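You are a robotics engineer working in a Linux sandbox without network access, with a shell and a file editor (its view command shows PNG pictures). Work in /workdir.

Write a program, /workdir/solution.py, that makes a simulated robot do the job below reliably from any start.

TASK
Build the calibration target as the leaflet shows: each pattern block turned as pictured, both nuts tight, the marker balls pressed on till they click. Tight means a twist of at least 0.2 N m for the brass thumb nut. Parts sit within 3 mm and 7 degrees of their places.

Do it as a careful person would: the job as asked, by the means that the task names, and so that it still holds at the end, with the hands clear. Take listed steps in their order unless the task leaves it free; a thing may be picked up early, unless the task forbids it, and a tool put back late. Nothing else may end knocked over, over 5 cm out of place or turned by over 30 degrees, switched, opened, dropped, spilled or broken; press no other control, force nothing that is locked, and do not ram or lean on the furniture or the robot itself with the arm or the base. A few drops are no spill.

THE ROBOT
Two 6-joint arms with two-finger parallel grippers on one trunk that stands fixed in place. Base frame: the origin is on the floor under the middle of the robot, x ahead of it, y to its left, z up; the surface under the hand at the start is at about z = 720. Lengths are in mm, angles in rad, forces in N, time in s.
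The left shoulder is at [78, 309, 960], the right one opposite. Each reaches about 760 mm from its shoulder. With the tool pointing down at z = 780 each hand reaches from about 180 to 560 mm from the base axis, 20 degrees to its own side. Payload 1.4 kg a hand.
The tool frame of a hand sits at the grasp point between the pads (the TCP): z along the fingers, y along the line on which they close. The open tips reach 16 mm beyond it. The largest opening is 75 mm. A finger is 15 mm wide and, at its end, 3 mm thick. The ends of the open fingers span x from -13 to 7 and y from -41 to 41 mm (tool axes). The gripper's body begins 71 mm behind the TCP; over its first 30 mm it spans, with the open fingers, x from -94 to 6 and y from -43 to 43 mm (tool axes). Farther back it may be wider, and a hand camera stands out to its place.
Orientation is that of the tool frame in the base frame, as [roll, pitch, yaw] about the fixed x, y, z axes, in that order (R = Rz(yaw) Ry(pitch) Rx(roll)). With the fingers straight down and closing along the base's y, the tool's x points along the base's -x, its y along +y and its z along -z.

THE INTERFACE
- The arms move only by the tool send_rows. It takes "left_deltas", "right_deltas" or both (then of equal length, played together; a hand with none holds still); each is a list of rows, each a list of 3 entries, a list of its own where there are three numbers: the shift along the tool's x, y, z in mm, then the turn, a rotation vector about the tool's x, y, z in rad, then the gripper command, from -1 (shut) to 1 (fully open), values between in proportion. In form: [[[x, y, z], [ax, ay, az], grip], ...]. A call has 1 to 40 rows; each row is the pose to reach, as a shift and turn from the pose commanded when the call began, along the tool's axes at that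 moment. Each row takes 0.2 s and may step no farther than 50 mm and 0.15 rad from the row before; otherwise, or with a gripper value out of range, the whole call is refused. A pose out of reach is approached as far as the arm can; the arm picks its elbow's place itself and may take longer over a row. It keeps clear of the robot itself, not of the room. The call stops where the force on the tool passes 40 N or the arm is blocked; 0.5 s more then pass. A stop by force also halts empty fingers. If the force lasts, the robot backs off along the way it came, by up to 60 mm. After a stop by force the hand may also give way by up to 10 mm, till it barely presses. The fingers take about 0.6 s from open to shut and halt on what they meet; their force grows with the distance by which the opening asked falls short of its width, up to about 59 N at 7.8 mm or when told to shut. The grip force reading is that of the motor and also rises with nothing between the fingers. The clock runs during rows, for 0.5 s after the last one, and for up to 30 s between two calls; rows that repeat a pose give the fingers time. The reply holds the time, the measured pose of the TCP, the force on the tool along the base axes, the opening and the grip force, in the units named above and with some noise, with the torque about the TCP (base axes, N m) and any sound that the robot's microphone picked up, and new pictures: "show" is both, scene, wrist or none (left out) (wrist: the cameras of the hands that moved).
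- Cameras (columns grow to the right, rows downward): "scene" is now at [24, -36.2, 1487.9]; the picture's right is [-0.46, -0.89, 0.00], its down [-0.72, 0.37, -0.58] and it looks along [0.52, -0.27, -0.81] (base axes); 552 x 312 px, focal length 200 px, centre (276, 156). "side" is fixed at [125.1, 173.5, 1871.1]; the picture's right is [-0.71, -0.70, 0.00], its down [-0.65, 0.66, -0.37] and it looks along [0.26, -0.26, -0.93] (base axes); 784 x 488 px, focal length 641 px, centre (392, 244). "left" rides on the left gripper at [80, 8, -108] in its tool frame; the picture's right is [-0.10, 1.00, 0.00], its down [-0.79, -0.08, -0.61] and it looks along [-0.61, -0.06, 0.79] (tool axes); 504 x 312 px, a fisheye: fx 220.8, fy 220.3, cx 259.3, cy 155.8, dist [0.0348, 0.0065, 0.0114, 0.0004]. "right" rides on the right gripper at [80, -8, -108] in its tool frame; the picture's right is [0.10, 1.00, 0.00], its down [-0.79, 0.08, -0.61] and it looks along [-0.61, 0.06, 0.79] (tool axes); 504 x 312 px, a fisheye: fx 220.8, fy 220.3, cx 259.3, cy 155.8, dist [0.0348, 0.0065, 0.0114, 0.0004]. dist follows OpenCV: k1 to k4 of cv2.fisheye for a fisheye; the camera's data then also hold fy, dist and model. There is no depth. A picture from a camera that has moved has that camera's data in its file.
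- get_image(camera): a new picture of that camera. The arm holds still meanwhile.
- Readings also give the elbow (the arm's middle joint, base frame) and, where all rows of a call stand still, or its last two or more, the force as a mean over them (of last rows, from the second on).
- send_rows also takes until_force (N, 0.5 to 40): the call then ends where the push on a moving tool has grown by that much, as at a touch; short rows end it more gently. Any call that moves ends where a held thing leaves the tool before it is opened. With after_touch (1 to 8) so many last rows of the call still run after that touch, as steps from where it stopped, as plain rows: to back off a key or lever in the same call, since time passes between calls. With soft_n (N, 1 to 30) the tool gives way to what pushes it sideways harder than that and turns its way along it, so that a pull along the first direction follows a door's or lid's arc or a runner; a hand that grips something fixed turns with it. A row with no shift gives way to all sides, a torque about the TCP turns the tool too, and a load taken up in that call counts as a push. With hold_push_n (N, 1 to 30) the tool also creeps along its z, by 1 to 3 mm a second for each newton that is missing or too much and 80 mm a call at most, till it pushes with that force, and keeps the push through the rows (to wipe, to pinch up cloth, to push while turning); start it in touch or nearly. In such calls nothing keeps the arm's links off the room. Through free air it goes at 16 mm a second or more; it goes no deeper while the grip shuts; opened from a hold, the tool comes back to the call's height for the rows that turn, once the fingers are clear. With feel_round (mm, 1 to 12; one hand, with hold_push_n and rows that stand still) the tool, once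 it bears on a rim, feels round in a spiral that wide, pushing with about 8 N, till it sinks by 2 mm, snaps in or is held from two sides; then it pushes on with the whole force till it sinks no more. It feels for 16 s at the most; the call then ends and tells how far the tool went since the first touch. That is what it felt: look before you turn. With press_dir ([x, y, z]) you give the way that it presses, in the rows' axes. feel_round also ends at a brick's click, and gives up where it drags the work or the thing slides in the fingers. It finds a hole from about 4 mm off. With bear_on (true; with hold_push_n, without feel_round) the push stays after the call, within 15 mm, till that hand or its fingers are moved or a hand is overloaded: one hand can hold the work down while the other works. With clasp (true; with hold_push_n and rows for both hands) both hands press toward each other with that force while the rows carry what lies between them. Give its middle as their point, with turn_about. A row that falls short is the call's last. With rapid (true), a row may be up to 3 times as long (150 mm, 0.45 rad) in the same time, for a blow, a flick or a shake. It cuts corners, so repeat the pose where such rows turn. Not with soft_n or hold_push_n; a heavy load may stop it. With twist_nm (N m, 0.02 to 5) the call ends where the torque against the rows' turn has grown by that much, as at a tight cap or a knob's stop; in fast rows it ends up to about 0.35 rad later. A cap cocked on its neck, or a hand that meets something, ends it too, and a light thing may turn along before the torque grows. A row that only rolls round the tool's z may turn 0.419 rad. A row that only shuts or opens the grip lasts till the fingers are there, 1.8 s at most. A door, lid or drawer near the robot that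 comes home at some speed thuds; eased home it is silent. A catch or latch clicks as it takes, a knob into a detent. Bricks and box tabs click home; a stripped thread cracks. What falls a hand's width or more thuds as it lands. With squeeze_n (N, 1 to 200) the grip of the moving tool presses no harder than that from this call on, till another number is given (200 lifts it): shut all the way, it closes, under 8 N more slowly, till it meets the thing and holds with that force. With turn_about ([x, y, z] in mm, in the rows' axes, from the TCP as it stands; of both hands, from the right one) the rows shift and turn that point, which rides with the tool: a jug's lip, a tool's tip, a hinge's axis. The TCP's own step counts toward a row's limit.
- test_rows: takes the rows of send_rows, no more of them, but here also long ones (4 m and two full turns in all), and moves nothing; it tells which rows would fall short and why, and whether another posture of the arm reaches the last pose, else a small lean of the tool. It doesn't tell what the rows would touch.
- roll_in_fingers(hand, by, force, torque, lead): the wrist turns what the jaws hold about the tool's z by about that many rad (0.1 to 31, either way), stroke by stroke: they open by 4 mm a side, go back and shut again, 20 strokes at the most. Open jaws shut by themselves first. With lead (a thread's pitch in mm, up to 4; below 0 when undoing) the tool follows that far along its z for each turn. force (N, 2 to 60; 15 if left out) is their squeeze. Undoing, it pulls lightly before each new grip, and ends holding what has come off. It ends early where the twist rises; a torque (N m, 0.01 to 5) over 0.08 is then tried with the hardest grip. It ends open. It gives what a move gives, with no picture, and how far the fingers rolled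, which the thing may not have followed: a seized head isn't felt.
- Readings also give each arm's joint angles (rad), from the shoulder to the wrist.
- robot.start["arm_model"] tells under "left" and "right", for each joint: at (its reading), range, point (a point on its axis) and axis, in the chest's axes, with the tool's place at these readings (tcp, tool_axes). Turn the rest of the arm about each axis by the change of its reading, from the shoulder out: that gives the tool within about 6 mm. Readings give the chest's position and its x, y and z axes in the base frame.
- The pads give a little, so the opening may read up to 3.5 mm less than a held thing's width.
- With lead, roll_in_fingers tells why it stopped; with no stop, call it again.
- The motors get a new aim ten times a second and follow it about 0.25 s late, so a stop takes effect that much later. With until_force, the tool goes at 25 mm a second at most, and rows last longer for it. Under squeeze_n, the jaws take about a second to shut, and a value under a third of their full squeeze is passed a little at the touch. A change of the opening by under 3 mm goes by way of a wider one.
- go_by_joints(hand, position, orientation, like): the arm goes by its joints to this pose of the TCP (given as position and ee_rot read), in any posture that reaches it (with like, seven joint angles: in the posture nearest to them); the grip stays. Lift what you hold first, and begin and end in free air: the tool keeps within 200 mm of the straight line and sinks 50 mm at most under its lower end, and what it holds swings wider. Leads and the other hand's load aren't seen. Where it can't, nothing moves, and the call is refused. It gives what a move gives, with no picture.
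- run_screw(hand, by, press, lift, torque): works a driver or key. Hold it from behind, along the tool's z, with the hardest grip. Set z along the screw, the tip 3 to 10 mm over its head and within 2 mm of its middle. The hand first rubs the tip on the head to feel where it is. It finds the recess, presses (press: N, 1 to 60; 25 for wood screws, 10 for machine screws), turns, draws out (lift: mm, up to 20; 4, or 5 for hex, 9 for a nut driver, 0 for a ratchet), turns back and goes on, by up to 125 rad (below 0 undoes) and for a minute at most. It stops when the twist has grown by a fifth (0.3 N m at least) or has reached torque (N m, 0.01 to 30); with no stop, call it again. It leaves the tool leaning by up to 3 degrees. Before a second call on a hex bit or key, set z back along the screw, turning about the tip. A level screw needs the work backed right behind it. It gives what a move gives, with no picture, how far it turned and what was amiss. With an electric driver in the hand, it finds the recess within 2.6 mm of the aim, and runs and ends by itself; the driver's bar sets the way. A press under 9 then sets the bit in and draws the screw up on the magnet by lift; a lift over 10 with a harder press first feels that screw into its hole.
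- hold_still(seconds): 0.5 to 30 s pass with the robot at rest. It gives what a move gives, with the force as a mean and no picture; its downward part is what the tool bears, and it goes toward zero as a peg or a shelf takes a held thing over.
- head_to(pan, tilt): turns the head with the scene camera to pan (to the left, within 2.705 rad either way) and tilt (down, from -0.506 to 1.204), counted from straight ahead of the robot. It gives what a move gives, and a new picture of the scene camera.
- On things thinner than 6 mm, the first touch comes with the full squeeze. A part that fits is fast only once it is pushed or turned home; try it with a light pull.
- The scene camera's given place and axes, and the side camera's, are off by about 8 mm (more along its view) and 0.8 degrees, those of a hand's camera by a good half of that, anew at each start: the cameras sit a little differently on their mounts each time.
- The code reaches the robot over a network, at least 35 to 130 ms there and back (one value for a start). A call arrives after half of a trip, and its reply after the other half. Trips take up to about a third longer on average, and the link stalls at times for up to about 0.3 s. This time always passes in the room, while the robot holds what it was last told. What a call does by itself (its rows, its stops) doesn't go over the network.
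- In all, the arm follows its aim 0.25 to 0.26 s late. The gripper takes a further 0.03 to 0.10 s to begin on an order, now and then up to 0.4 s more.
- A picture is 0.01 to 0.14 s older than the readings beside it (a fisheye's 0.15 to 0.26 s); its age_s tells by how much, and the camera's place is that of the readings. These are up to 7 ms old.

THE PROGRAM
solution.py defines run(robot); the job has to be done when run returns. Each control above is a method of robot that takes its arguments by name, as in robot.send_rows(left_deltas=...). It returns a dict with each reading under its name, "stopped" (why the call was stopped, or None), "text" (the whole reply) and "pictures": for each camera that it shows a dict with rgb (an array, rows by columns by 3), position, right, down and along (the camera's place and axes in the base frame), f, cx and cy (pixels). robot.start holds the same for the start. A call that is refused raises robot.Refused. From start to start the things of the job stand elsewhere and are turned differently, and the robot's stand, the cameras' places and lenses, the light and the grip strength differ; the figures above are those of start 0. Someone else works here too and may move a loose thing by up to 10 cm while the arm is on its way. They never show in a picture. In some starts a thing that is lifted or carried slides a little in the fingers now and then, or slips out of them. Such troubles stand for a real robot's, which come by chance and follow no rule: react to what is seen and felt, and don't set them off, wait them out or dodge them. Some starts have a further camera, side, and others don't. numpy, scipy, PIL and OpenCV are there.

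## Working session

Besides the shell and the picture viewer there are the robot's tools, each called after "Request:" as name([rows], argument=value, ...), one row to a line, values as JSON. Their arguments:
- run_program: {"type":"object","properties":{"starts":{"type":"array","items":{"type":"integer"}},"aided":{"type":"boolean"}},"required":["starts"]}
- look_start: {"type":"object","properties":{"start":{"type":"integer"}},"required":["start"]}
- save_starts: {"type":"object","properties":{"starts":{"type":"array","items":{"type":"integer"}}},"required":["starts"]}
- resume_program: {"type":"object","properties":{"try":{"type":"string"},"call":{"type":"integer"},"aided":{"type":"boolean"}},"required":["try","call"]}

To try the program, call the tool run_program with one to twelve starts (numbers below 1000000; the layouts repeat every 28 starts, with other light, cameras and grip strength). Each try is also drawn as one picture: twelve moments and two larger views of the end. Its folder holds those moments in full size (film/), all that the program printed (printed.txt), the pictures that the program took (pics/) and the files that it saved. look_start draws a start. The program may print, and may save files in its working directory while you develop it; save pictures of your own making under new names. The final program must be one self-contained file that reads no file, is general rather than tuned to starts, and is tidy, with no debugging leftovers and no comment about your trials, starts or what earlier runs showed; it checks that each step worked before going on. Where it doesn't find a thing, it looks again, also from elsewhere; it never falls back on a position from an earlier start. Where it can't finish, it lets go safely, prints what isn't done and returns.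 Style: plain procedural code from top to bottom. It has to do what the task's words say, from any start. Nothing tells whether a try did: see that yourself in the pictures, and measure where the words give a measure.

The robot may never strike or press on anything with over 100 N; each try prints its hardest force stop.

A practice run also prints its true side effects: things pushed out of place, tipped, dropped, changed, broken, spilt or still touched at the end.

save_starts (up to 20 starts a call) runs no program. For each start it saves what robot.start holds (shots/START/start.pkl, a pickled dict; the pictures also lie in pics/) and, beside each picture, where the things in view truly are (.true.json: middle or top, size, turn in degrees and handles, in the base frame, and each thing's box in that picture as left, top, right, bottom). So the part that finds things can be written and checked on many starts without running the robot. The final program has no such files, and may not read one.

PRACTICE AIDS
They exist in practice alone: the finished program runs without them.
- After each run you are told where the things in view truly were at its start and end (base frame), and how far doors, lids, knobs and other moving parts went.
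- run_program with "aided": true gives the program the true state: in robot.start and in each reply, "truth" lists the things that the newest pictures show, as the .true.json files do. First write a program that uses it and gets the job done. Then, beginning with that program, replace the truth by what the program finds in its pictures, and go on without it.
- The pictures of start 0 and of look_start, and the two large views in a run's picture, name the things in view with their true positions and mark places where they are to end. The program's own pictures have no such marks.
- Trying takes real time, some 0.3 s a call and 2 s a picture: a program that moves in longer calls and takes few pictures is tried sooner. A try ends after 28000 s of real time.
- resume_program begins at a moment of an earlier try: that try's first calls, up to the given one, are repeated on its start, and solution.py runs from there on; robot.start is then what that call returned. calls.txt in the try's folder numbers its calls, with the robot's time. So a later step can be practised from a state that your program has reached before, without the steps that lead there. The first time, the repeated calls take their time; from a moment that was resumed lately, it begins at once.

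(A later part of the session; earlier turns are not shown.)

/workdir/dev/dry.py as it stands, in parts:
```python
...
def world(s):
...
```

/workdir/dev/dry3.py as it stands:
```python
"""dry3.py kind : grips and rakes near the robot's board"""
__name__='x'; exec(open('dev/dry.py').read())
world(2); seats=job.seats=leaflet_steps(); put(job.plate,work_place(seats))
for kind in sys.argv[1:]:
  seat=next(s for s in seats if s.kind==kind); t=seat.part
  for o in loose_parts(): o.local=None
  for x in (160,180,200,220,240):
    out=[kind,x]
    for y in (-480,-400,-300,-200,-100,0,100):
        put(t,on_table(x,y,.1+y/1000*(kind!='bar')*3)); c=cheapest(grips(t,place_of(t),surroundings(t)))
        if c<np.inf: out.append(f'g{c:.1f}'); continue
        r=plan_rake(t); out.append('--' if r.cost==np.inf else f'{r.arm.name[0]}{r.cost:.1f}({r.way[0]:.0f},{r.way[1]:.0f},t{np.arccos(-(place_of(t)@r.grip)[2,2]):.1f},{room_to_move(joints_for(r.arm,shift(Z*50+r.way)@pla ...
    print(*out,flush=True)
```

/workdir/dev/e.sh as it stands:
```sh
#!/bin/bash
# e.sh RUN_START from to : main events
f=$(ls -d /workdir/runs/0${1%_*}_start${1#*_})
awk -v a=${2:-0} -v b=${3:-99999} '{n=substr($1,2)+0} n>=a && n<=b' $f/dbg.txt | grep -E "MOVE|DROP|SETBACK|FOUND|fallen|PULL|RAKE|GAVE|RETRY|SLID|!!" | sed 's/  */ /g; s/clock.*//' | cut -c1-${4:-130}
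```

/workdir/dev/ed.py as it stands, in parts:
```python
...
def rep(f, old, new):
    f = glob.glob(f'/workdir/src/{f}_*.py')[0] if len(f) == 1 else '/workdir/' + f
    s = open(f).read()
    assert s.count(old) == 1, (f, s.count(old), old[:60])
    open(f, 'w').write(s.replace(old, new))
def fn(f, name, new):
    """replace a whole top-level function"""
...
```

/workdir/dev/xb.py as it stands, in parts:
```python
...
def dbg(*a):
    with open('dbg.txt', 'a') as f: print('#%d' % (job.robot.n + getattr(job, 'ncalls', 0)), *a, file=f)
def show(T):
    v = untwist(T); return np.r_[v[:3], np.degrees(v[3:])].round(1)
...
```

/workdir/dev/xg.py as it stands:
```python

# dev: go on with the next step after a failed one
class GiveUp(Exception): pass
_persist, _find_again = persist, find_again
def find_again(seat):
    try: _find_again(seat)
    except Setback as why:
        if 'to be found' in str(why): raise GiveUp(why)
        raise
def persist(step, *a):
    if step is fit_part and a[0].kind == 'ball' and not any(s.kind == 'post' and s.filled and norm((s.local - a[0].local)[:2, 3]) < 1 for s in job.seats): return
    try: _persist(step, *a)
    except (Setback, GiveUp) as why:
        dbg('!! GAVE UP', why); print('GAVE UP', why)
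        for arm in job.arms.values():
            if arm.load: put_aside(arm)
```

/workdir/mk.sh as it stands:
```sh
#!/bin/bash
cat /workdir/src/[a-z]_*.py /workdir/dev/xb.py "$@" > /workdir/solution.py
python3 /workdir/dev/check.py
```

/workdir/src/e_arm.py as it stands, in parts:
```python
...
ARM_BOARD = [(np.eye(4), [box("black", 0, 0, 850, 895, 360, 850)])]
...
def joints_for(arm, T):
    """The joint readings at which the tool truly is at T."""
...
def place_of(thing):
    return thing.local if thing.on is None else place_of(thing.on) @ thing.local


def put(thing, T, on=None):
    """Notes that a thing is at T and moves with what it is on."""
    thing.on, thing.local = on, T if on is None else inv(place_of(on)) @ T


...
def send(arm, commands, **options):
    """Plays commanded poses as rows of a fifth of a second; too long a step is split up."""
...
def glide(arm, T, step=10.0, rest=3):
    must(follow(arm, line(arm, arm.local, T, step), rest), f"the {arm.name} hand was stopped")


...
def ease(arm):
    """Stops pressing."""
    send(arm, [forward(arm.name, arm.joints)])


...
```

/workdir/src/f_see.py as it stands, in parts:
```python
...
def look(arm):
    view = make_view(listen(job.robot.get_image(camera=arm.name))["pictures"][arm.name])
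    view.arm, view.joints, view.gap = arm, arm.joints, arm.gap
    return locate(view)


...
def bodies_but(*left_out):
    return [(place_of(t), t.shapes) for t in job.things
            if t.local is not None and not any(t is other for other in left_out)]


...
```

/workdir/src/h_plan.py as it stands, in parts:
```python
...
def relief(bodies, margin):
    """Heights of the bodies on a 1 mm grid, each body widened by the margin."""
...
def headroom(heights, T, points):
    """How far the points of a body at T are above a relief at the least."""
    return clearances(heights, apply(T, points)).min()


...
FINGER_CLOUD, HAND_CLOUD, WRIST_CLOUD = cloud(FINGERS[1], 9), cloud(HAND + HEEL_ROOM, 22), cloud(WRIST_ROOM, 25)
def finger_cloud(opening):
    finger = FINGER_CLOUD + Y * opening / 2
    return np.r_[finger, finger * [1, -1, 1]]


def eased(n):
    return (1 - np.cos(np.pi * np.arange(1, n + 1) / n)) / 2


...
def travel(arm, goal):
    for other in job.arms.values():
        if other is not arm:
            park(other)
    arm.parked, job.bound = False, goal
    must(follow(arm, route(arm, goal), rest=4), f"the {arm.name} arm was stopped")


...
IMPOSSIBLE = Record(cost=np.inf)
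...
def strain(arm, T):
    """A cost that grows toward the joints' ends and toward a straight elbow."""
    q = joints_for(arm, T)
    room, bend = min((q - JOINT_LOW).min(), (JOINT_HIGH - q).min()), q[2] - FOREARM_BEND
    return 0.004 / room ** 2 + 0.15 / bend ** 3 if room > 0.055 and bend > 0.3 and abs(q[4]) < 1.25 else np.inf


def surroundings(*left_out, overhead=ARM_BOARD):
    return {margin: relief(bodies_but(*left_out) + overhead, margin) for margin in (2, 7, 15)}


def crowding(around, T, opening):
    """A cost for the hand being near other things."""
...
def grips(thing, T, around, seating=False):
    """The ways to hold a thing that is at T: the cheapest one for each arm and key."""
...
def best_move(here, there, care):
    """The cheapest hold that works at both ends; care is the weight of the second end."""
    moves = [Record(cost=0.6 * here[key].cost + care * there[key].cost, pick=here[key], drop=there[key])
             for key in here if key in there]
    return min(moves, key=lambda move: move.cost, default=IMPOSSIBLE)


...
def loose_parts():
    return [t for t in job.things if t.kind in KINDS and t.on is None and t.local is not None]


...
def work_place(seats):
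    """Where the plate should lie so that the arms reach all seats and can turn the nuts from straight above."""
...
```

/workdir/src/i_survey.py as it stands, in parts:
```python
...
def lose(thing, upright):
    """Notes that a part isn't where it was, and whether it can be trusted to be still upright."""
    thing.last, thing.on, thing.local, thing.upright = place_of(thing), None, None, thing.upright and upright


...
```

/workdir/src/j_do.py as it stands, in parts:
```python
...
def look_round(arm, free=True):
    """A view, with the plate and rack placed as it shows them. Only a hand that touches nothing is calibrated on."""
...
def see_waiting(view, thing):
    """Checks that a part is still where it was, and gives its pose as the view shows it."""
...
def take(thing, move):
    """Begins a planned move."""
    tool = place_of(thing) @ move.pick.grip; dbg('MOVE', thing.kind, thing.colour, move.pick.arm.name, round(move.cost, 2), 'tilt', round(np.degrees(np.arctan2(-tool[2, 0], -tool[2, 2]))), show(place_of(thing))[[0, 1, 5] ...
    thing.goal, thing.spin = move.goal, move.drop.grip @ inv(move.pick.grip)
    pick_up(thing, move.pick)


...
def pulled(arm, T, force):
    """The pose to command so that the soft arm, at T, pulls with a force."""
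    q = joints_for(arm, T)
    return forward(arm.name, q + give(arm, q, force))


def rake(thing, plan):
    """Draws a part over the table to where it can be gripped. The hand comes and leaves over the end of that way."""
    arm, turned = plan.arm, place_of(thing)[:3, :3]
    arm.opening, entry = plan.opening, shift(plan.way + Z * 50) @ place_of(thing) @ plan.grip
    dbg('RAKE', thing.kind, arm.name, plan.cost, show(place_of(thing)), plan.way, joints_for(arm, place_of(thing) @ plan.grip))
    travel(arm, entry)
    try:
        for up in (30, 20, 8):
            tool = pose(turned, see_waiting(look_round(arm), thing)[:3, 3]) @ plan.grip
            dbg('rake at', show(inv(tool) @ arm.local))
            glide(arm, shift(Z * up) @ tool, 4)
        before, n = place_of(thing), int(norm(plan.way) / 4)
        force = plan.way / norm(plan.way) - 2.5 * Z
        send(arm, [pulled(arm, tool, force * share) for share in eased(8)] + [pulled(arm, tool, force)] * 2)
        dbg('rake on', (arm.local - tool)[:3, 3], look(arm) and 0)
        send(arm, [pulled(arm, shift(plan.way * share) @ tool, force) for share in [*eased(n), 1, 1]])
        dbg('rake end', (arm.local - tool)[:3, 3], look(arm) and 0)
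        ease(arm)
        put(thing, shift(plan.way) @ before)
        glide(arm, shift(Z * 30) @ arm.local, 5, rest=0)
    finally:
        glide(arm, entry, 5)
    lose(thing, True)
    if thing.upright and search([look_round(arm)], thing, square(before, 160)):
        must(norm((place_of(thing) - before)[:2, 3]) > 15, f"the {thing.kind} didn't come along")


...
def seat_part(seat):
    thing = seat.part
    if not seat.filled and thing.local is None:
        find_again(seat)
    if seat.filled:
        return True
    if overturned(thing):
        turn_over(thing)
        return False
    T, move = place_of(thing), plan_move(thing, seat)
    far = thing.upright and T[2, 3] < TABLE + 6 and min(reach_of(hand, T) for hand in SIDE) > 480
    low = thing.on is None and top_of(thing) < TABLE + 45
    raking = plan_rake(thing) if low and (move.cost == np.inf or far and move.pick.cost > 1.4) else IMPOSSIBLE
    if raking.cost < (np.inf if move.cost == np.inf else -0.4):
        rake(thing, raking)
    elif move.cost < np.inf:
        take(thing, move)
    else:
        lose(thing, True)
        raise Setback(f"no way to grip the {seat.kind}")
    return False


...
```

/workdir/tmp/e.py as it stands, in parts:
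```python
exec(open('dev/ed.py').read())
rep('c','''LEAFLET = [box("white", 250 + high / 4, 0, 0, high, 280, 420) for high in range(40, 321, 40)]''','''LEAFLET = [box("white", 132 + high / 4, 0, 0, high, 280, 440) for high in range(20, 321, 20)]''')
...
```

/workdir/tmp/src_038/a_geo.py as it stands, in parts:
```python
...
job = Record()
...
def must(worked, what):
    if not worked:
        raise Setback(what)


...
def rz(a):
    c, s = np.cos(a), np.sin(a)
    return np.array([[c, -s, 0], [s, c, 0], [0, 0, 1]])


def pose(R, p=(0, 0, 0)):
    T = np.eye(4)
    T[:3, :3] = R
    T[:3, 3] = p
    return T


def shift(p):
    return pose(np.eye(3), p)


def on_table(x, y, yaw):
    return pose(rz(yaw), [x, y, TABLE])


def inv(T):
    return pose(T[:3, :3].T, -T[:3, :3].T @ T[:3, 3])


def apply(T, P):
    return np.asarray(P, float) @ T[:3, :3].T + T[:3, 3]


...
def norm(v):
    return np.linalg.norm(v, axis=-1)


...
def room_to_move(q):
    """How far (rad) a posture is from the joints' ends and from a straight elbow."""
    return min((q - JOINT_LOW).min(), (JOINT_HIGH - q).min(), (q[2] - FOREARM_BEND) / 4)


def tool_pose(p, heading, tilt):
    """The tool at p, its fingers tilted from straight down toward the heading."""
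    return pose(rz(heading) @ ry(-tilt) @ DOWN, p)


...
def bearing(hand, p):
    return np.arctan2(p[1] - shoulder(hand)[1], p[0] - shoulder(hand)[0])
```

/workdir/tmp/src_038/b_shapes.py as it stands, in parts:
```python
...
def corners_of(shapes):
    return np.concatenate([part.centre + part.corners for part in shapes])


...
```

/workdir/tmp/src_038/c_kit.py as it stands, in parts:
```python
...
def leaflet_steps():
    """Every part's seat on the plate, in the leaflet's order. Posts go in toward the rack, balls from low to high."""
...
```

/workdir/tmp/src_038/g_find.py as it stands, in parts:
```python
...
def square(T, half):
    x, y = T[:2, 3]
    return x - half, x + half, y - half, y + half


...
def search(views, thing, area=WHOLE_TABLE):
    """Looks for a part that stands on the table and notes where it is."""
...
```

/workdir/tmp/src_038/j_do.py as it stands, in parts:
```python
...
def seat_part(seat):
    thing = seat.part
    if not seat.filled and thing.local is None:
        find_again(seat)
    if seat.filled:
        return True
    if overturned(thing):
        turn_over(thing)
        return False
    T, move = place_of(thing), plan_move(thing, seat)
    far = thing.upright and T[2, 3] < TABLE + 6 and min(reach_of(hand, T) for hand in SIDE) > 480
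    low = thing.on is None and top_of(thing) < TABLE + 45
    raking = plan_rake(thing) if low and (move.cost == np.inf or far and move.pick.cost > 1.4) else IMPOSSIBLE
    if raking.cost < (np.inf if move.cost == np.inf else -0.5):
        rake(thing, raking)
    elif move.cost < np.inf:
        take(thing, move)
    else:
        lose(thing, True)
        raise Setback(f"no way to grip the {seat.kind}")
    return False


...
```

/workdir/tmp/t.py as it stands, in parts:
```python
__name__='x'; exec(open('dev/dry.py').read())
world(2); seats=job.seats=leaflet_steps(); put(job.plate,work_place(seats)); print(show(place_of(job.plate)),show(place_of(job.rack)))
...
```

```bash
cd /workdir && export OMP_NUM_THREADS=1 OPENBLAS_NUM_THREADS=1 && cat dev/ed.py && python3 - <<'E'
exec(open('dev/ed.py').read())
fn('h','plan_rake','''def raised(tool, up):
    """The tool lifted, and on the way drawn out from under the board that carries the arms."""
    return shift([np.clip(235 - tool[0, 3], 0, 1.6 * (up - 8)), 0, up]) @ tool


def gap_to_board(tool, opening):
    corners, P = corners_of(ARM_BOARD[0][1]), apply(tool, np.r_[finger_cloud(opening), HAND_CLOUD])
    return norm(P - P.clip(corners.min(0), corners.max(0))).min()


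def plan_rake(thing):
    """How a hand that lies on its side can draw a part nearer, or out from under the board that carries the arms,
    with its lower fingertip on the part's far edge."""
    T, around, best = place_of(thing), surroundings(thing, overhead=[]), IMPOSSIBLE
    corners = apply(T, corners_of(thing.shapes))
    middle, top = (corners.min(0) + corners.max(0)) / 2, corners[:, 2].max()
    walls = ConvexHull(corners[:, :2] - middle[:2]).equations
    for arm, turn in product(job.arms.values(), np.linspace(-0.75, 0.75, 11)):
        heading, opening = (bearing(arm.name, middle) + turn, 50.0) if middle[0] > 260 else (np.pi + turn, 16.0)
        out = rz(heading) @ X
        extent = 1 / (walls[:, :2] @ out[:2] / -walls[:, 2]).max()
        lane = [headroom(around[2 if far < 40 else 7], shift(-out * far) @ T, thing.footprint) > -4
                and middle[0] - out[0] * far > min(middle[0], 260) for far in range(10, 121, 10)]
        way = -out * 10 * (lane + [False]).index(False)
        for side, tilt, overlap in product((-1, 1), (0.9, 1.0, 1.1, 1.2), (12, 6, 0)) if norm(way) >= 30 else []:
            tool = tool_pose([*(middle + out * (extent + overlap))[:2], top], heading, tilt) \\
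                @ pose(rz(side * np.pi / 2)) @ shift([0, side * (opening / 2 + 2.5), -16])
            cost = sum(strain(arm, P) + crowding(around, P, opening) for P in (tool, shift(way) @ tool))
            cost += extent / 10 + tilt + turn ** 2 - overlap / 8 - norm(way) / 30
            if cost < best.cost and min(gap_to_board(raised(tool, up), opening) for up in (8, 22, 50)) > 23:
                best = Record(cost=cost, arm=arm, grip=inv(T) @ tool, way=way, opening=opening)
    return best
''')
fn('j','rake','''def rake(thing, plan):
    """Draws a part over the table to where it can be gripped."""
    arm, turned = plan.arm, place_of(thing)[:3, :3]
    arm.opening = plan.opening
    dbg('RAKE', thing.kind, arm.name, plan.cost, show(place_of(thing)), plan.way, joints_for(arm, place_of(thing) @ plan.grip))
    travel(arm, raised(place_of(thing) @ plan.grip, 50))
    try:
        for up in (22, 8):
            tool = pose(turned, see_waiting(look_round(arm), thing)[:3, 3]) @ plan.grip
            dbg('rake at', show(inv(tool) @ arm.local))
            glide(arm, raised(tool, up), 4)
        before, n = place_of(thing), int(norm(plan.way) / 4)
        force = plan.way / norm(plan.way) - 2.5 * Z
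        send(arm, [pulled(arm, tool, force * share) for share in eased(8)] + [pulled(arm, tool, force)] * 2)
        dbg('rake on', (arm.local - tool)[:3, 3], look(arm) and 0)
        send(arm, [pulled(arm, shift(plan.way * share) @ tool, force) for share in [*eased(n), 1, 1]])
        dbg('rake end', (arm.local - tool)[:3, 3], look(arm) and 0)
        ease(arm)
        put(thing, shift(plan.way) @ before)
    finally:
        glide(arm, raised(arm.local, 60), 5)
    lose(thing, True)
    if thing.upright and search([look_round(arm)], thing, square(before, 160)):
        must(norm((place_of(thing) - before)[:2, 3]) > 15, f"the {thing.kind} didn't come along")
''')
rep('j','np.inf else -0.4)','np.inf else -0.5)')
E
time python3 dev/dry3.py nut block bar
```

```text
"""tiny helper: rep(file, old, new)"""
import glob
def rep(f, old, new):
    f = glob.glob(f'/workdir/src/{f}_*.py')[0] if len(f) == 1 else '/workdir/' + f
    s = open(f).read()
    assert s.count(old) == 1, (f, s.count(old), old[:60])
    open(f, 'w').write(s.replace(old, new))
def fn(f, name, new):
    """replace a whole top-level function"""
    import re
    f = glob.glob(f'/workdir/src/{f}_*.py')[0]
    s = open(f).read()
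    m = re.search(r'^def %s\(.*?(?=\n\n\n|\n*\Z)' % name, s, re.S | re.M)
    assert m, name
    rest = s[m.end():] if new.strip() else s[m.end():].lstrip('\n')
    open(f, 'w').write(s[:m.start()] + new.strip('\n') + rest)
nut 160 g0.2 r0.4(108,52,t1.1,-0.04) -- r0.4(108,-52,t1.1,-0.04) -- -- --
nut 180 g0.1 r-2.5(115,35,t1.0,-0.02) r-1.5(120,-0,t0.9,0.02) r-2.5(115,-35,t1.0,-0.02) r-1.8(88,-82,t1.2,0.08) -- l-1.2(115,35,t0.9,0.04)
nut 200 g0.1 r-3.0(115,35,t0.9,0.03) r-2.9(120,-0,t0.9,-0.01) r-3.0(115,-35,t0.9,0.03) r-2.5(115,-35,t0.9,0.00) l-1.8(108,52,t0.9,0.07) l-2.5(115,35,t0.9,0.00)
nut 220 g0.1 g1.0 g1.0 g1.0 g1.0 g1.1 g1.0
nut 240 g0.1 g0.1 g0.1 g0.1 g0.1 g0.1 g0.1
block 160 g0.5 -- -- -- -- -- --
block 180 g0.5 -- -- -- -- -- --
block 200 g0.1 r-2.6(115,35,t0.9,0.02) r-2.3(115,35,t0.9,-0.01) r-2.6(115,-35,t0.9,0.02) r-2.4(115,-35,t0.9,-0.01) l-0.8(108,52,t0.9,0.04) l-2.2(105,33,t0.9,0.03)
block 220 g0.1 g1.0 g1.0 g1.0 r-2.2(108,-52,t0.9,0.03) l-1.7(90,43,t0.9,0.08) l-1.9(90,43,t0.9,0.10)
block 240 g0.1 g0.5 g0.8 g0.5 g0.1 g0.1 g0.3
bar 160 g1.0 -- -- r0.4(108,-52,t1.1,-0.03) -- -- --
bar 180 g0.8 r-2.6(115,35,t1.0,-0.02) r-1.6(120,-0,t0.9,0.01) r-2.5(115,-35,t1.0,-0.02) r-1.2(115,-35,t0.9,0.04) -- l-1.3(115,35,t0.9,0.04)
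bar 200 g0.8 r-3.0(115,35,t0.9,0.02) r-2.9(120,-0,t0.9,-0.01) r-3.0(115,-35,t0.9,0.03) r-2.5(115,-35,t0.9,0.00) l-1.8(108,52,t0.9,0.07) l-2.4(105,33,t0.9,0.04)
bar 220 g0.3 g0.9 g1.0 g1.1 g1.2 g0.9 g0.9
bar 240 g0.1 g0.1 g0.2 g0.3 g0.3 g0.1 g0.1
real	0m42.227s
user	0m41.308s
sys	0m0.812s
```

```bash
cd /workdir && cmp solution.py tmp/clean_038.py && echo "solution = clean_038"; grep -n "def raised\|def gap_to_board\|raised(" src/*.py; grep -n "else -0\.[45])" src/j_do.py; ls runs | tail -5
```

```text
solution = clean_038
src/h_plan.py:313:def raised(tool, up):
src/h_plan.py:318:def gap_to_board(tool, opening):
src/h_plan.py:342:            if cost < best.cost and min(gap_to_board(raised(tool, up), opening) for up in (8, 22, 50)) > 23:
src/j_do.py:388:    travel(arm, raised(place_of(thing) @ plan.grip, 50))
src/j_do.py:393:            glide(arm, raised(tool, up), 4)
src/j_do.py:403:        glide(arm, raised(arm.local, 60), 5)
480:    if raking.cost < (np.inf if move.cost == np.inf else -0.5):
039_start261
040_start243
040_start245
040_start254
041_start0
```

```bash
cd /workdir && export OMP_NUM_THREADS=1 OPENBLAS_NUM_THREADS=1 && cat > tmp/d4.py <<'E'
__name__='x'; exec(open('dev/dry.py').read())
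world(2); seats=job.seats=leaflet_steps(); put(job.plate,work_place(seats))
for kind in ('nut','level','block'):
  seat=next(s for s in seats if s.kind==kind); t=seat.part
  for o in loose_parts(): o.local=None
  for x in (188,194,208):
    out=[kind,x]
    for y in (-300,-150,-46,0,46):
        put(t,on_table(x,y,.3)); r=plan_rake(t)
        out.append('--' if r.cost==np.inf else f'{r.arm.name[0]}{r.cost:.1f}({r.way[0]:.0f},{r.way[1]:.0f},t{np.arccos(-(place_of(t)@r.grip)[2,2]):.1f},{room_to_move(joints_for(r.arm,raised(place_of(t)@r.grip,50))):.2f})')
    print(*out,flush=True)
E
python3 tmp/d4.py
cat > dev/x20.py <<'E'

# dev: shove parts under the robot's board, to practise getting them back
PATIENCE = 5
_seat_part = seat_part
def seat_part(seat):
    thing = seat.part; stage = getattr(thing, 'hidden', 0); thing.hidden = stage + 1
    if stage == 0 and thing.local is not None and thing.local[0, 3] > 230:
        around = surroundings(thing); here = grips(thing, place_of(thing), around); H = relief(bodies_but(thing), 30); moves = []
        rng = np.random.default_rng(int(job.reply['clock'])); want = rng.uniform(-330, 120)
        for y, yaw in product(range(-340, 141, 40), (0, .25, -.25)):
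            goal = Record(on=None, local=on_table(248, y, yaw))
            if headroom(H, goal.local, thing.footprint) > -.5 and job.kit_span[0] + 30 < y < job.kit_span[1] - 30:
                m = best_move(here, grips(thing, goal.local, around), 1); moves.append((m.cost + abs(y - want) / 200, Record(**vars(m), goal=goal)))
        if moves and min(c for c, m in moves) < np.inf:
            take(thing, min(moves, key=lambda m: m[0])[1]); return False
    if stage == 1 and thing.local is not None and thing.on is None and 235 < thing.local[0, 3] < 260:
        far = 42 if thing.kind == 'block' else 50
        real = thing.local; put(thing, shift(-X * far) @ real); plan = plan_rake(thing); put(thing, real)
        if plan.cost < np.inf:
            arm, tool, back = plan.arm, real @ plan.grip, -plan.way * far / plan.way[0]; arm.opening = 16.
            tool = shift(plan.way / norm(plan.way) * 16) @ tool
            travel(arm, raised(tool, 50)); look_round(arm); glide(arm, shift(Z * 8) @ tool, 4); force = back / norm(back) - 2.5 * Z
            send(arm, [pulled(arm, tool, force * s) for s in eased(8)] + [pulled(arm, shift(back * s) @ tool, force) for s in [*eased(20), 1, 1]])
            ease(arm); glide(arm, raised(arm.local, 8), 4); glide(arm, raised(arm.local, 50)); dbg('!! SHOVED', thing.kind, back)
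    return _seat_part(seat)
def fit_part(seat):
    return seat.kind in ('post', 'ball') or seat.colour in ('orange', 'purple', 'yellow') or seat_part(seat)
CAP = 800
E
./mk.sh dev/xg.py dev/x20.py
```

```text
nut 188 r-2.3(120,-0,t0.9,0.19) r-2.8(108,-52,t1.0,0.21) r-1.5(115,-35,t0.9,0.19) -- l-1.5(115,35,t0.9,0.19)
nut 194 r-3.0(120,-0,t0.9,0.19) r-2.7(115,-35,t0.9,0.23) r-2.2(115,-35,t0.9,0.19) r-1.1(108,-52,t0.9,0.29) l-2.2(115,35,t0.9,0.19)
nut 208 r-2.6(108,-52,t0.9,0.22) r-3.0(108,-52,t0.9,0.31) r-2.6(108,-52,t0.9,0.32) r-2.5(108,-52,t0.9,0.28) l-2.6(108,52,t0.9,0.32)
level 188 r-2.2(120,-0,t0.9,0.19) r-2.7(108,-52,t1.0,0.21) r-1.5(115,-35,t0.9,0.19) -- l-1.5(115,35,t0.9,0.19)
level 194 r-3.0(120,-0,t0.9,0.19) r-2.7(115,-35,t0.9,0.23) r-2.2(115,-35,t0.9,0.19) r-1.0(108,-52,t0.9,0.29) l-2.2(115,35,t0.9,0.19)
level 208 r-2.5(108,-52,t0.9,0.22) r-2.9(108,-52,t0.9,0.31) r-2.6(108,-52,t0.9,0.32) r-2.4(108,-52,t0.9,0.28) l-2.6(108,52,t0.9,0.32)
block 188 r-0.9(115,35,t0.9,0.17) -- -- l0.6(108,52,t1.0,0.20) l-0.2(108,52,t1.0,0.21)
block 194 r-1.7(115,35,t0.9,0.18) r-0.7(115,-35,t0.9,0.21) r0.5(108,-52,t1.0,0.21) -- l-0.9(108,52,t1.0,0.21)
block 208 r-2.2(108,52,t0.9,0.20) r-2.1(115,-35,t0.9,0.21) l-1.5(99,48,t0.9,0.22) l-2.1(99,48,t0.9,0.28) l-2.2(99,48,t0.9,0.31)
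unused ['finger_shapes', 'os', 'sys']
arity surroundings line 1392
attributes never set {'choice', 'keep', 'default_rng', 'uniform'}
```

Request:
run_program(starts=[254,243,240])

```text
start 254: the program ran to its end; ended at 1248 s after 525 calls; force stops 0; side effects: none; picture: runs/042_start254/film.png
truly, at the start (base frame, mm): green pattern block middle [647.0, -115.0, 732.0], turned 152.0 degrees; white pattern block middle [394.0, -336.0, 732.0], turned -59.0 degrees; orange pattern block middle [406.0, -103.0, 732.0], turned -64.0 degrees; purple pattern block middle [394.0, 190.0, 732.0], turned 160.0 degrees; yellow pattern block middle [440.0, -217.0, 732.0], turned -58.0 degrees; striped scale bar middle [393.0, 36.0, 727.0], turned -96.0 degrees; round bubble level middle [329.0, -224.0, 729.0], turned -160.0 degrees; blue marker post middle [426.0, 377.0, 773.0], turned 2.0 degrees; red marker post middle [422.0, 483.0, 761.0], turned 2.0 degrees; black marker post middle [429.0, 271.0, 786.0], turned 2.0 degrees; red marker post middle [424.0, 430.0, 761.0], turned 2.0 degrees; blue marker post middle [428.0, 324.0, 773.0], turned 2.0 degrees; brass thumb nut middle [299.0, -132.0, 728.0], turned -110.0 degrees; brass thumb nut middle [277.0, 12.0, 728.0], turned -134.0 degrees; marker ball middle [358.0, 481.0, 744.0], turned 2.0 degrees; marker ball middle [360.0, 428.0, 744.0], turned 2.0 degrees
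truly, at the end (base frame, mm): green pattern block middle [367.0, 125.0, 746.0], turned -86.0 degrees; white pattern block middle [370.0, 78.0, 746.0], turned -86.0 degrees; orange pattern block middle [378.0, -159.0, 732.0], turned -60.0 degrees; purple pattern block middle [277.0, -37.0, 732.0], turned 2.0 degrees; yellow pattern block middle [444.0, -222.0, 732.0], turned -44.0 degrees; striped scale bar middle [423.0, 37.0, 741.0], turned 94.0 degrees; round bubble level middle [495.0, 13.0, 743.0], turned -157.0 degrees; blue marker post middle [426.0, 377.0, 773.0], turned 2.0 degrees; red marker post middle [422.0, 483.0, 761.0], turned 2.0 degrees; black marker post middle [429.0, 271.0, 786.0], turned 2.0 degrees; red marker post middle [424.0, 430.0, 761.0], turned 2.0 degrees; blue marker post middle [428.0, 324.0, 773.0], turned 2.0 degrees; brass thumb nut middle [429.0, -52.0, 761.0], turned -137.0 degrees; brass thumb nut middle [417.0, 124.0, 761.0], turned -53.0 degrees; marker ball middle [358.0, 481.0, 744.0], turned 2.0 degrees; marker ball middle [360.0, 428.0, 744.0], turned 2.0 degrees
setback: the white bar has moved
setback: the right arm was stopped
setback: the right arm was stopped
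setback: the green block has moved
setback: the white block has moved

start 243: the program ran to its end; ended at 1648 s after 639 calls; force stops 1, the hardest at 40 N; side effects: cal green on the floor; cal level on the floor; picture: runs/042_start243/film.png
truly, at the start (base frame, mm): green pattern block middle [490.0, -243.0, 732.0], turned -55.0 degrees; white pattern block middle [497.0, -478.0, 732.0], turned 116.0 degrees; orange pattern block middle [479.0, -344.0, 732.0], turned 108.0 degrees; purple pattern block middle [606.0, -355.0, 732.0], turned 73.0 degrees; yellow pattern block middle [404.0, -351.0, 732.0], turned 166.0 degrees; striped scale bar middle [416.0, 50.0, 727.0], turned -5.0 degrees; round bubble level middle [408.0, -92.0, 729.0], turned 33.0 degrees; blue marker post middle [504.0, 225.0, 773.0], turned -19.0 degrees; red marker post middle [539.0, 325.0, 761.0], turned -19.0 degrees; black marker post middle [469.0, 125.0, 786.0], turned -19.0 degrees; red marker post middle [521.0, 275.0, 761.0], turned -19.0 degrees; blue marker post middle [487.0, 175.0, 773.0], turned -19.0 degrees; brass thumb nut middle [733.0, -443.0, 728.0], turned -118.0 degrees; brass thumb nut middle [716.0, -320.0, 728.0], turned -89.0 degrees; marker ball middle [478.0, 346.0, 744.0], turned -19.0 degrees; marker ball middle [461.0, 296.0, 744.0], turned -19.0 degrees
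truly, at the end (base frame, mm): 
setback: the white bar has moved
setback: no way to turn the bar over
setback: no way to turn the bar over
setback: no way to turn the bar over
setback: no way to turn the bar over
GAVE UP too many setbacks
setback: the green block has moved
GAVE UP the green block isn't to be found
setback: the white block has moved
GAVE UP the white block isn't to be found
setback: the lime level has moved
GAVE UP the lime level isn't to be found

start 240: the program ran to its end; ended at 994 s after 440 calls; force stops 0; side effects: none; picture: runs/042_start240/film.png
truly, at the start (base frame, mm): green pattern block middle [282.0, -343.0, 732.0], turned 135.0 degrees; white pattern block middle [525.0, -190.0, 732.0], turned -70.0 degrees; orange pattern block middle [370.0, -27.0, 732.0], turned 94.0 degrees; purple pattern block middle [389.0, -203.0, 732.0], turned -165.0 degrees; yellow pattern block middle [466.0, -177.0, 732.0], turned -82.0 degrees; striped scale bar middle [264.0, 89.0, 727.0], turned -127.0 degrees; round bubble level middle [397.0, -281.0, 729.0], turned -137.0 degrees; blue marker post middle [541.0, 284.0, 773.0], turned -7.0 degrees; red marker post middle [554.0, 389.0, 761.0], turned -7.0 degrees; black marker post middle [529.0, 178.0, 786.0], turned -7.0 degrees; red marker post middle [547.0, 336.0, 761.0], turned -7.0 degrees; blue marker post middle [535.0, 231.0, 773.0], turned -7.0 degrees; brass thumb nut middle [613.0, -274.0, 728.0], turned 98.0 degrees; brass thumb nut middle [458.0, -312.0, 728.0], turned -6.0 degrees; marker ball middle [490.0, 396.0, 744.0], turned -7.0 degrees; marker ball middle [484.0, 344.0, 744.0], turned -7.0 degrees
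truly, at the end (base frame, mm): green pattern block middle [389.0, 88.0, 746.0], turned -92.0 degrees; white pattern block middle [387.0, 41.0, 746.0], turned -92.0 degrees; orange pattern block middle [291.0, 5.0, 732.0], turned 180.0 degrees; purple pattern block middle [310.0, -194.0, 732.0], turned -164.0 degrees; yellow pattern block middle [466.0, -177.0, 732.0], turned -82.0 degrees; striped scale bar middle [436.0, -6.0, 741.0], turned -92.0 degrees; round bubble level middle [504.0, -37.0, 743.0], turned -109.0 degrees; blue marker post middle [541.0, 284.0, 773.0], turned -7.0 degrees; red marker post middle [554.0, 389.0, 761.0], turned -7.0 degrees; black marker post middle [529.0, 178.0, 786.0], turned -7.0 degrees; red marker post middle [547.0, 336.0, 761.0], turned -7.0 degrees; blue marker post middle [535.0, 231.0, 773.0], turned -7.0 degrees; brass thumb nut middle [439.0, 81.0, 761.0], turned 145.0 degrees; brass thumb nut middle [432.0, -94.0, 761.0], turned 8.0 degrees; marker ball middle [490.0, 396.0, 744.0], turned -7.0 degrees; marker ball middle [484.0, 344.0, 744.0], turned -7.0 degrees
setback: the white bar has moved
setback: a part has moved
setback: the white block has moved
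```

```bash
cd /workdir && for s in 254 243 240; do echo == $s; dev/e.sh 42_$s 0 900 150 | grep -v "RETRY" | head -48; done
```

```text
== 254
#36 MOVE bar white left 0.41 tilt 16 [403.2 22.6 172.3] -> [285. 149.8 720. ] 
#53 MOVE block orange right 0.23 tilt 16 [ 411.7 -122.8 23.9] -> [ 385. -175.2 720. ] 
#70 MOVE block purple left 0.42 tilt 25 [ 409.4 174.8 -110.9] -> [285. -50.2 720. ] 
#88 PULL [553.5 29.3 720. 0. 0. -1.8] [425. 15. 720. 0. 0. -1.8]
#100 MOVE bar white left 0.29 tilt 8 [282.8 150.8 179.2] -> [ 248. -140. 720.] 
#124 !! SHOVED bar [-50. 15.5 0. ]
#124 MOVE bar white left 0.41 tilt 16 [ 247.6 -141. -165.5] -> [434.9 18.4 735.8] 
#127 SETBACK the white bar has moved
#128 MOVE bar white right 2.06 tilt -8 [ 209.3 -130.8 15.1] -> [ 360. -300.2 720. ] 
#142 !! stopped in row 9 (right hand): the held thing left the tool; the commanded pose is now the measured one
#143 SETBACK the right arm was stopped
#151 fallen bar []
#175 FOUND bar [ 208.6 -129. 720. 0. 0. 22.3] off 268.9
#175 MOVE bar white right 2.36 tilt -16 [ 208.6 -129. 22.3] -> [ 435. -300.2 720. ] 
#197 MOVE bar white right 0.29 tilt 24 [ 431.5 -302. 89. ] -> [431.8 17. 734.7] 
#207 !! stopped in row 20 (right hand): the held thing left the tool; the commanded pose is now the measured one
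#208 SETBACK the right arm was stopped
#216 fallen bar 7697/0 7694/0 7685/0 7452/0 7441/1 7413/1 5066/0 4934/1 [ 459.2 -185.9 727.4]
#222 fallen bar 9997/0 9976/0 9972/0 9966/0 9965/0 9965/0 9724/2 9676/3 [ 459.1 -187. 727.2]
#222 FOUND bar [ 459.1 -187.1 720. 0. 0. -59.7] off 206.7
#222 MOVE bar white right 0.89 tilt 8 [ 459.1 -187.1 -59.7] -> [432.8 17.4 734.1] 
#249 MOVE nut brass right 0.09 tilt 8 [284.8 0.5 -0. ] -> [ 248. -180. 720.] 
#273 !! SHOVED nut [-50. 0. 0.]
#273 MOVE nut brass left 0.18 tilt 25 [ 246.8 -182.5 14. ] -> [428.9 111.5 750.4] 
#301 MOVE nut brass right 0.12 tilt 8 [ 302.9 -146.3 -0. ] -> [ 248. -260. 720.] 
#325 !! SHOVED nut [-50. 15.5 0. ]
#325 MOVE nut brass right 0.17 tilt 16 [ 245.5 -259.9 29.1] -> [436.3 -65.4 747.6] 
#350 MOVE block green right 3.23 tilt 41 [ 651. -140.7 -119.1] -> [248. 100. 720.] 
#374 !! SHOVED block [-42. -20.3 0. ]
#374 MOVE block green left 0.36 tilt 25 [247. 101.9 -14.4] -> [378. 109.1 733.2] 
#376 SETBACK the green block has moved
#377 RAKE block left -0.10511761199944625 [203.3 77.2 720. 0. 0. -15.8] [108.1 52.2 -0. ] [-0.7 0.9 1.9 1. -0.7 -0.7]
#389 MOVE block green left 0.18 tilt 16 [307. 128.2 -15.2] -> [378.5 110.1 734.2] 
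#414 MOVE block white right 0.3 tilt 8 [ 390.7 -350.9 29. ] -> [ 248. -180. 720.] 
#439 !! SHOVED block [-42. 13. 0.]
#439 MOVE block white left 0.41 tilt 16 [ 246.3 -179.8 14.2] -> [379.4 65.1 735.1] 
#442 SETBACK the white block has moved
#443 RAKE block right -1.77313636859547 [ 198.5 -175.4 720. 0. 0. 13.8] [118.7 -17.9 -0. ] [0.6 0.8 2. 1.1 0.6 1.1]
#456 MOVE block white right 0.3 tilt 25 [ 316.8 -185.6 14.2] -> [382.2 62.6 735.1] 
#481 MOVE level lime right 0.09 tilt 16 [ 328.9 -237.2 0. ] -> [248. 100. 720.] 
#497 MOVE level lime right 0.33 tilt 25 [247. 103.9 59.6] -> [503. -2.7 735.6] 
== 243
#36 MOVE bar white left 0.31 tilt 16 [406.5 46.9 83.8] -> [285. 15.7 720. ] 
#53 MOVE level lime right 0.26 tilt 16 [ 399.8 -101. -0. ] -> [ 285. -134.3 720. ] 
#70 MOVE block green right 0.26 tilt 16 [ 475.9 -248.3 34. ] -> [ 460. -284.3 720. ] 
#88 PULL [ 630.4 -109.5 720. 0. 0. -0.9] [425. -60. 720. 0. 0. -1.4]
#101 MOVE bar white right 0.09 tilt 8 [281.1 16.8 -0.2] -> [248. -60. 720.] 
#121 !! heard: thud
#124 !! SHOVED bar [-50. 15.5 0. ]
#124 MOVE bar white right 0.24 tilt 8 [247.6 -59.9 -14.3] -> [436.6 -70.3 733.6] 
#126 SETBACK the white bar has moved
#133 fallen bar []
#155 fallen bar 12900/79 [ 754.6 -129. 735.7]
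#161 fallen bar 7305/74 [ 753.1 -152. 741. ]
#161 FOUND bar [ 746.4 -152.5 739. -105.5 -3.1 -140. ] off 339.4
#161 SETBACK no way to turn the bar over
#168 fallen bar []
#190 fallen bar 11668/94 8999/101 [ 753.8 -136.3 736.5]
#196 fallen bar []
#196 FOUND bar [ 746.9 -137.1 737. -3.3 94.4 6.4] off 341.0
#196 SETBACK no way to turn the bar over
#203 fallen bar []
#225 fallen bar 12898/70 [ 755.4 -134.8 734.4]
#231 fallen bar 6258/175 [ 752.4 -161.5 741.8]
#231 FOUND bar [ 751.9 -161.9 748.7 -176.9 -9.9 -6.4] off 362.0
#231 SETBACK no way to turn the bar over
#238 fallen bar []
#260 fallen bar 13613/144 [ 753.3 -161.5 737.4]
#266 fallen bar 3107/136 [ 761.5 -156.9 734.2]
#266 FOUND bar [ 756.7 -157.5 739.3 -6.2 136.2 5.1] off 358.7
#266 SETBACK no way to turn the bar over
#267 !! stopped in row 10 (right hand): the force on the tool passed its limit at 40 N (the readings are from after the stop); the commanded pose is n
#268 !! GAVE UP too many setbacks
#268 MOVE nut brass right 0.84 tilt 41 [ 698.5 -333.2 0. ] -> [ 248. -260. 720.] 
#293 !! SHOVED nut [-50. 15.5 0. ]
#293 MOVE nut brass right 0.25 tilt 24 [ 245.4 -258.7 89.5] -> [441.5 16.7 745.3] 
#314 MOVE nut brass right 1.57 tilt 49 [ 715.1 -459.2 0. ] -> [248. -60. 720.] 
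#342 !! SHOVED nut [-50. 15.5 0. ]
#342 MOVE nut brass right 0.09 tilt 16 [248.4 -58. 105.8] -> [ 433.1 -155.7 747.4] 
#369 MOVE block green right 0.17 tilt 8 [ 457.3 -283.3 -0.8] -> [ 248. -220. 720.] 
#391 !! heard: thud, thud, thud
#394 !! SHOVED block [-42. 13. 0.]
#394 MOVE block green right 0.34 tilt 8 [ 246.5 -220.4 -14.7] -> [393.7 22.7 733.7] 
#396 SETBACK the green block has moved
#404 fallen block []
#426 fallen block []
#460 fallen block []
#460 !! GAVE UP the green block isn't to be found
#460 MOVE block white right 0.11 tilt 16 [ 477.8 -488.4 -155. ] -> [248. -60. 720.] 
#481 !! heard: thud
== 240
#36 MOVE block orange right 0.27 tilt 16 [ 366.9 -21.3 -176. ] -> [285. 9.6 720. ] 
#52 PULL [535.5 5.5 720. 0. 0. 0.2] [425. 0. 720. 0. 0. 0.2]
#64 MOVE bar white left 0.43 tilt 33 [255.8 94.5 143.7] -> [ 248. -140. 720.] 
#90 !! SHOVED bar [-50. 15.5 0. ]
#90 MOVE bar white right 0.26 tilt 16 [ 249.6 -140.8 -179.9] -> [431. -2.9 735.1] 
#92 SETBACK the white bar has moved
#93 MOVE bar white right 2.25 tilt 8 [ 216.5 -130.6 1.5] -> [ 335. -290.4 720. ] 
#110 MOVE bar white right 0.24 tilt 16 [ 335.2 -292.2 -120. ] -> [427.5 -2.5 730.5] 
#135 MOVE nut brass right 0.49 tilt 33 [ 609.1 -267.7 0. ] -> [ 248. -260. 720.] 
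#163 !! SHOVED nut [-50. 0. 0.]
#163 MOVE nut brass right 0.4 tilt 25 [ 245.1 -258.9 89.6] -> [432.5 87.5 749.6] 
#179 SLID 0.73/48 0.89/57 [-0.1 -0.2 0.1 0.4 4.4 -0.2]
#232 MOVE nut brass right 0.13 tilt 8 [ 450.5 -308.6 -0. ] -> [ 248. -260. 720.] 
#256 !! SHOVED nut [-50. 0. 0.]
#256 MOVE nut brass right 0.15 tilt 16 [ 245.3 -259.1 74.4] -> [422.7 -92.3 743.7] 
#280 MOVE block green right 0.37 tilt -8 [ 278.4 -341.8 -134.9] -> [ 248. -300. 720.] 
#282 SETBACK a part has moved
#283 MOVE block green right 0.51 tilt -8 [ 275. -342.7 -134.9] -> [285. -90.4 720. ] 
#301 MOVE block green left 0.12 tilt 16 [285.3 -91.9 -90.6] -> [382.3 92. 735.9] 
#325 MOVE block white right 0.22 tilt 8 [ 518.2 -189.6 20.3] -> [248. -60. 720.] 
#349 !! SHOVED block [-42. 20.3 0. ]
#349 MOVE block white right 0.36 tilt 16 [248.5 -61.5 -14.6] -> [380.2 45.8 734. ] 
#351 SETBACK the white block has moved
#352 MOVE block white right 2.67 tilt -33 [217.4 -48.4 -13.9] -> [ 410. -215.4 720. ] 
#369 MOVE block white right 0.21 tilt 16 [ 412.1 -217.5 -60.6] -> [379.7 44.1 731.9] 
#390 MOVE level lime right 0.06 tilt 16 [ 390.5 -278.9 -0. ] -> [ 248. -100. 720.] 
#415 !! SHOVED level [-50. 15.5 0. ]
#415 MOVE level lime right 0.25 tilt 25 [ 245.3 -100.1 89.3] -> [496.9 -32.8 734. ] 
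```

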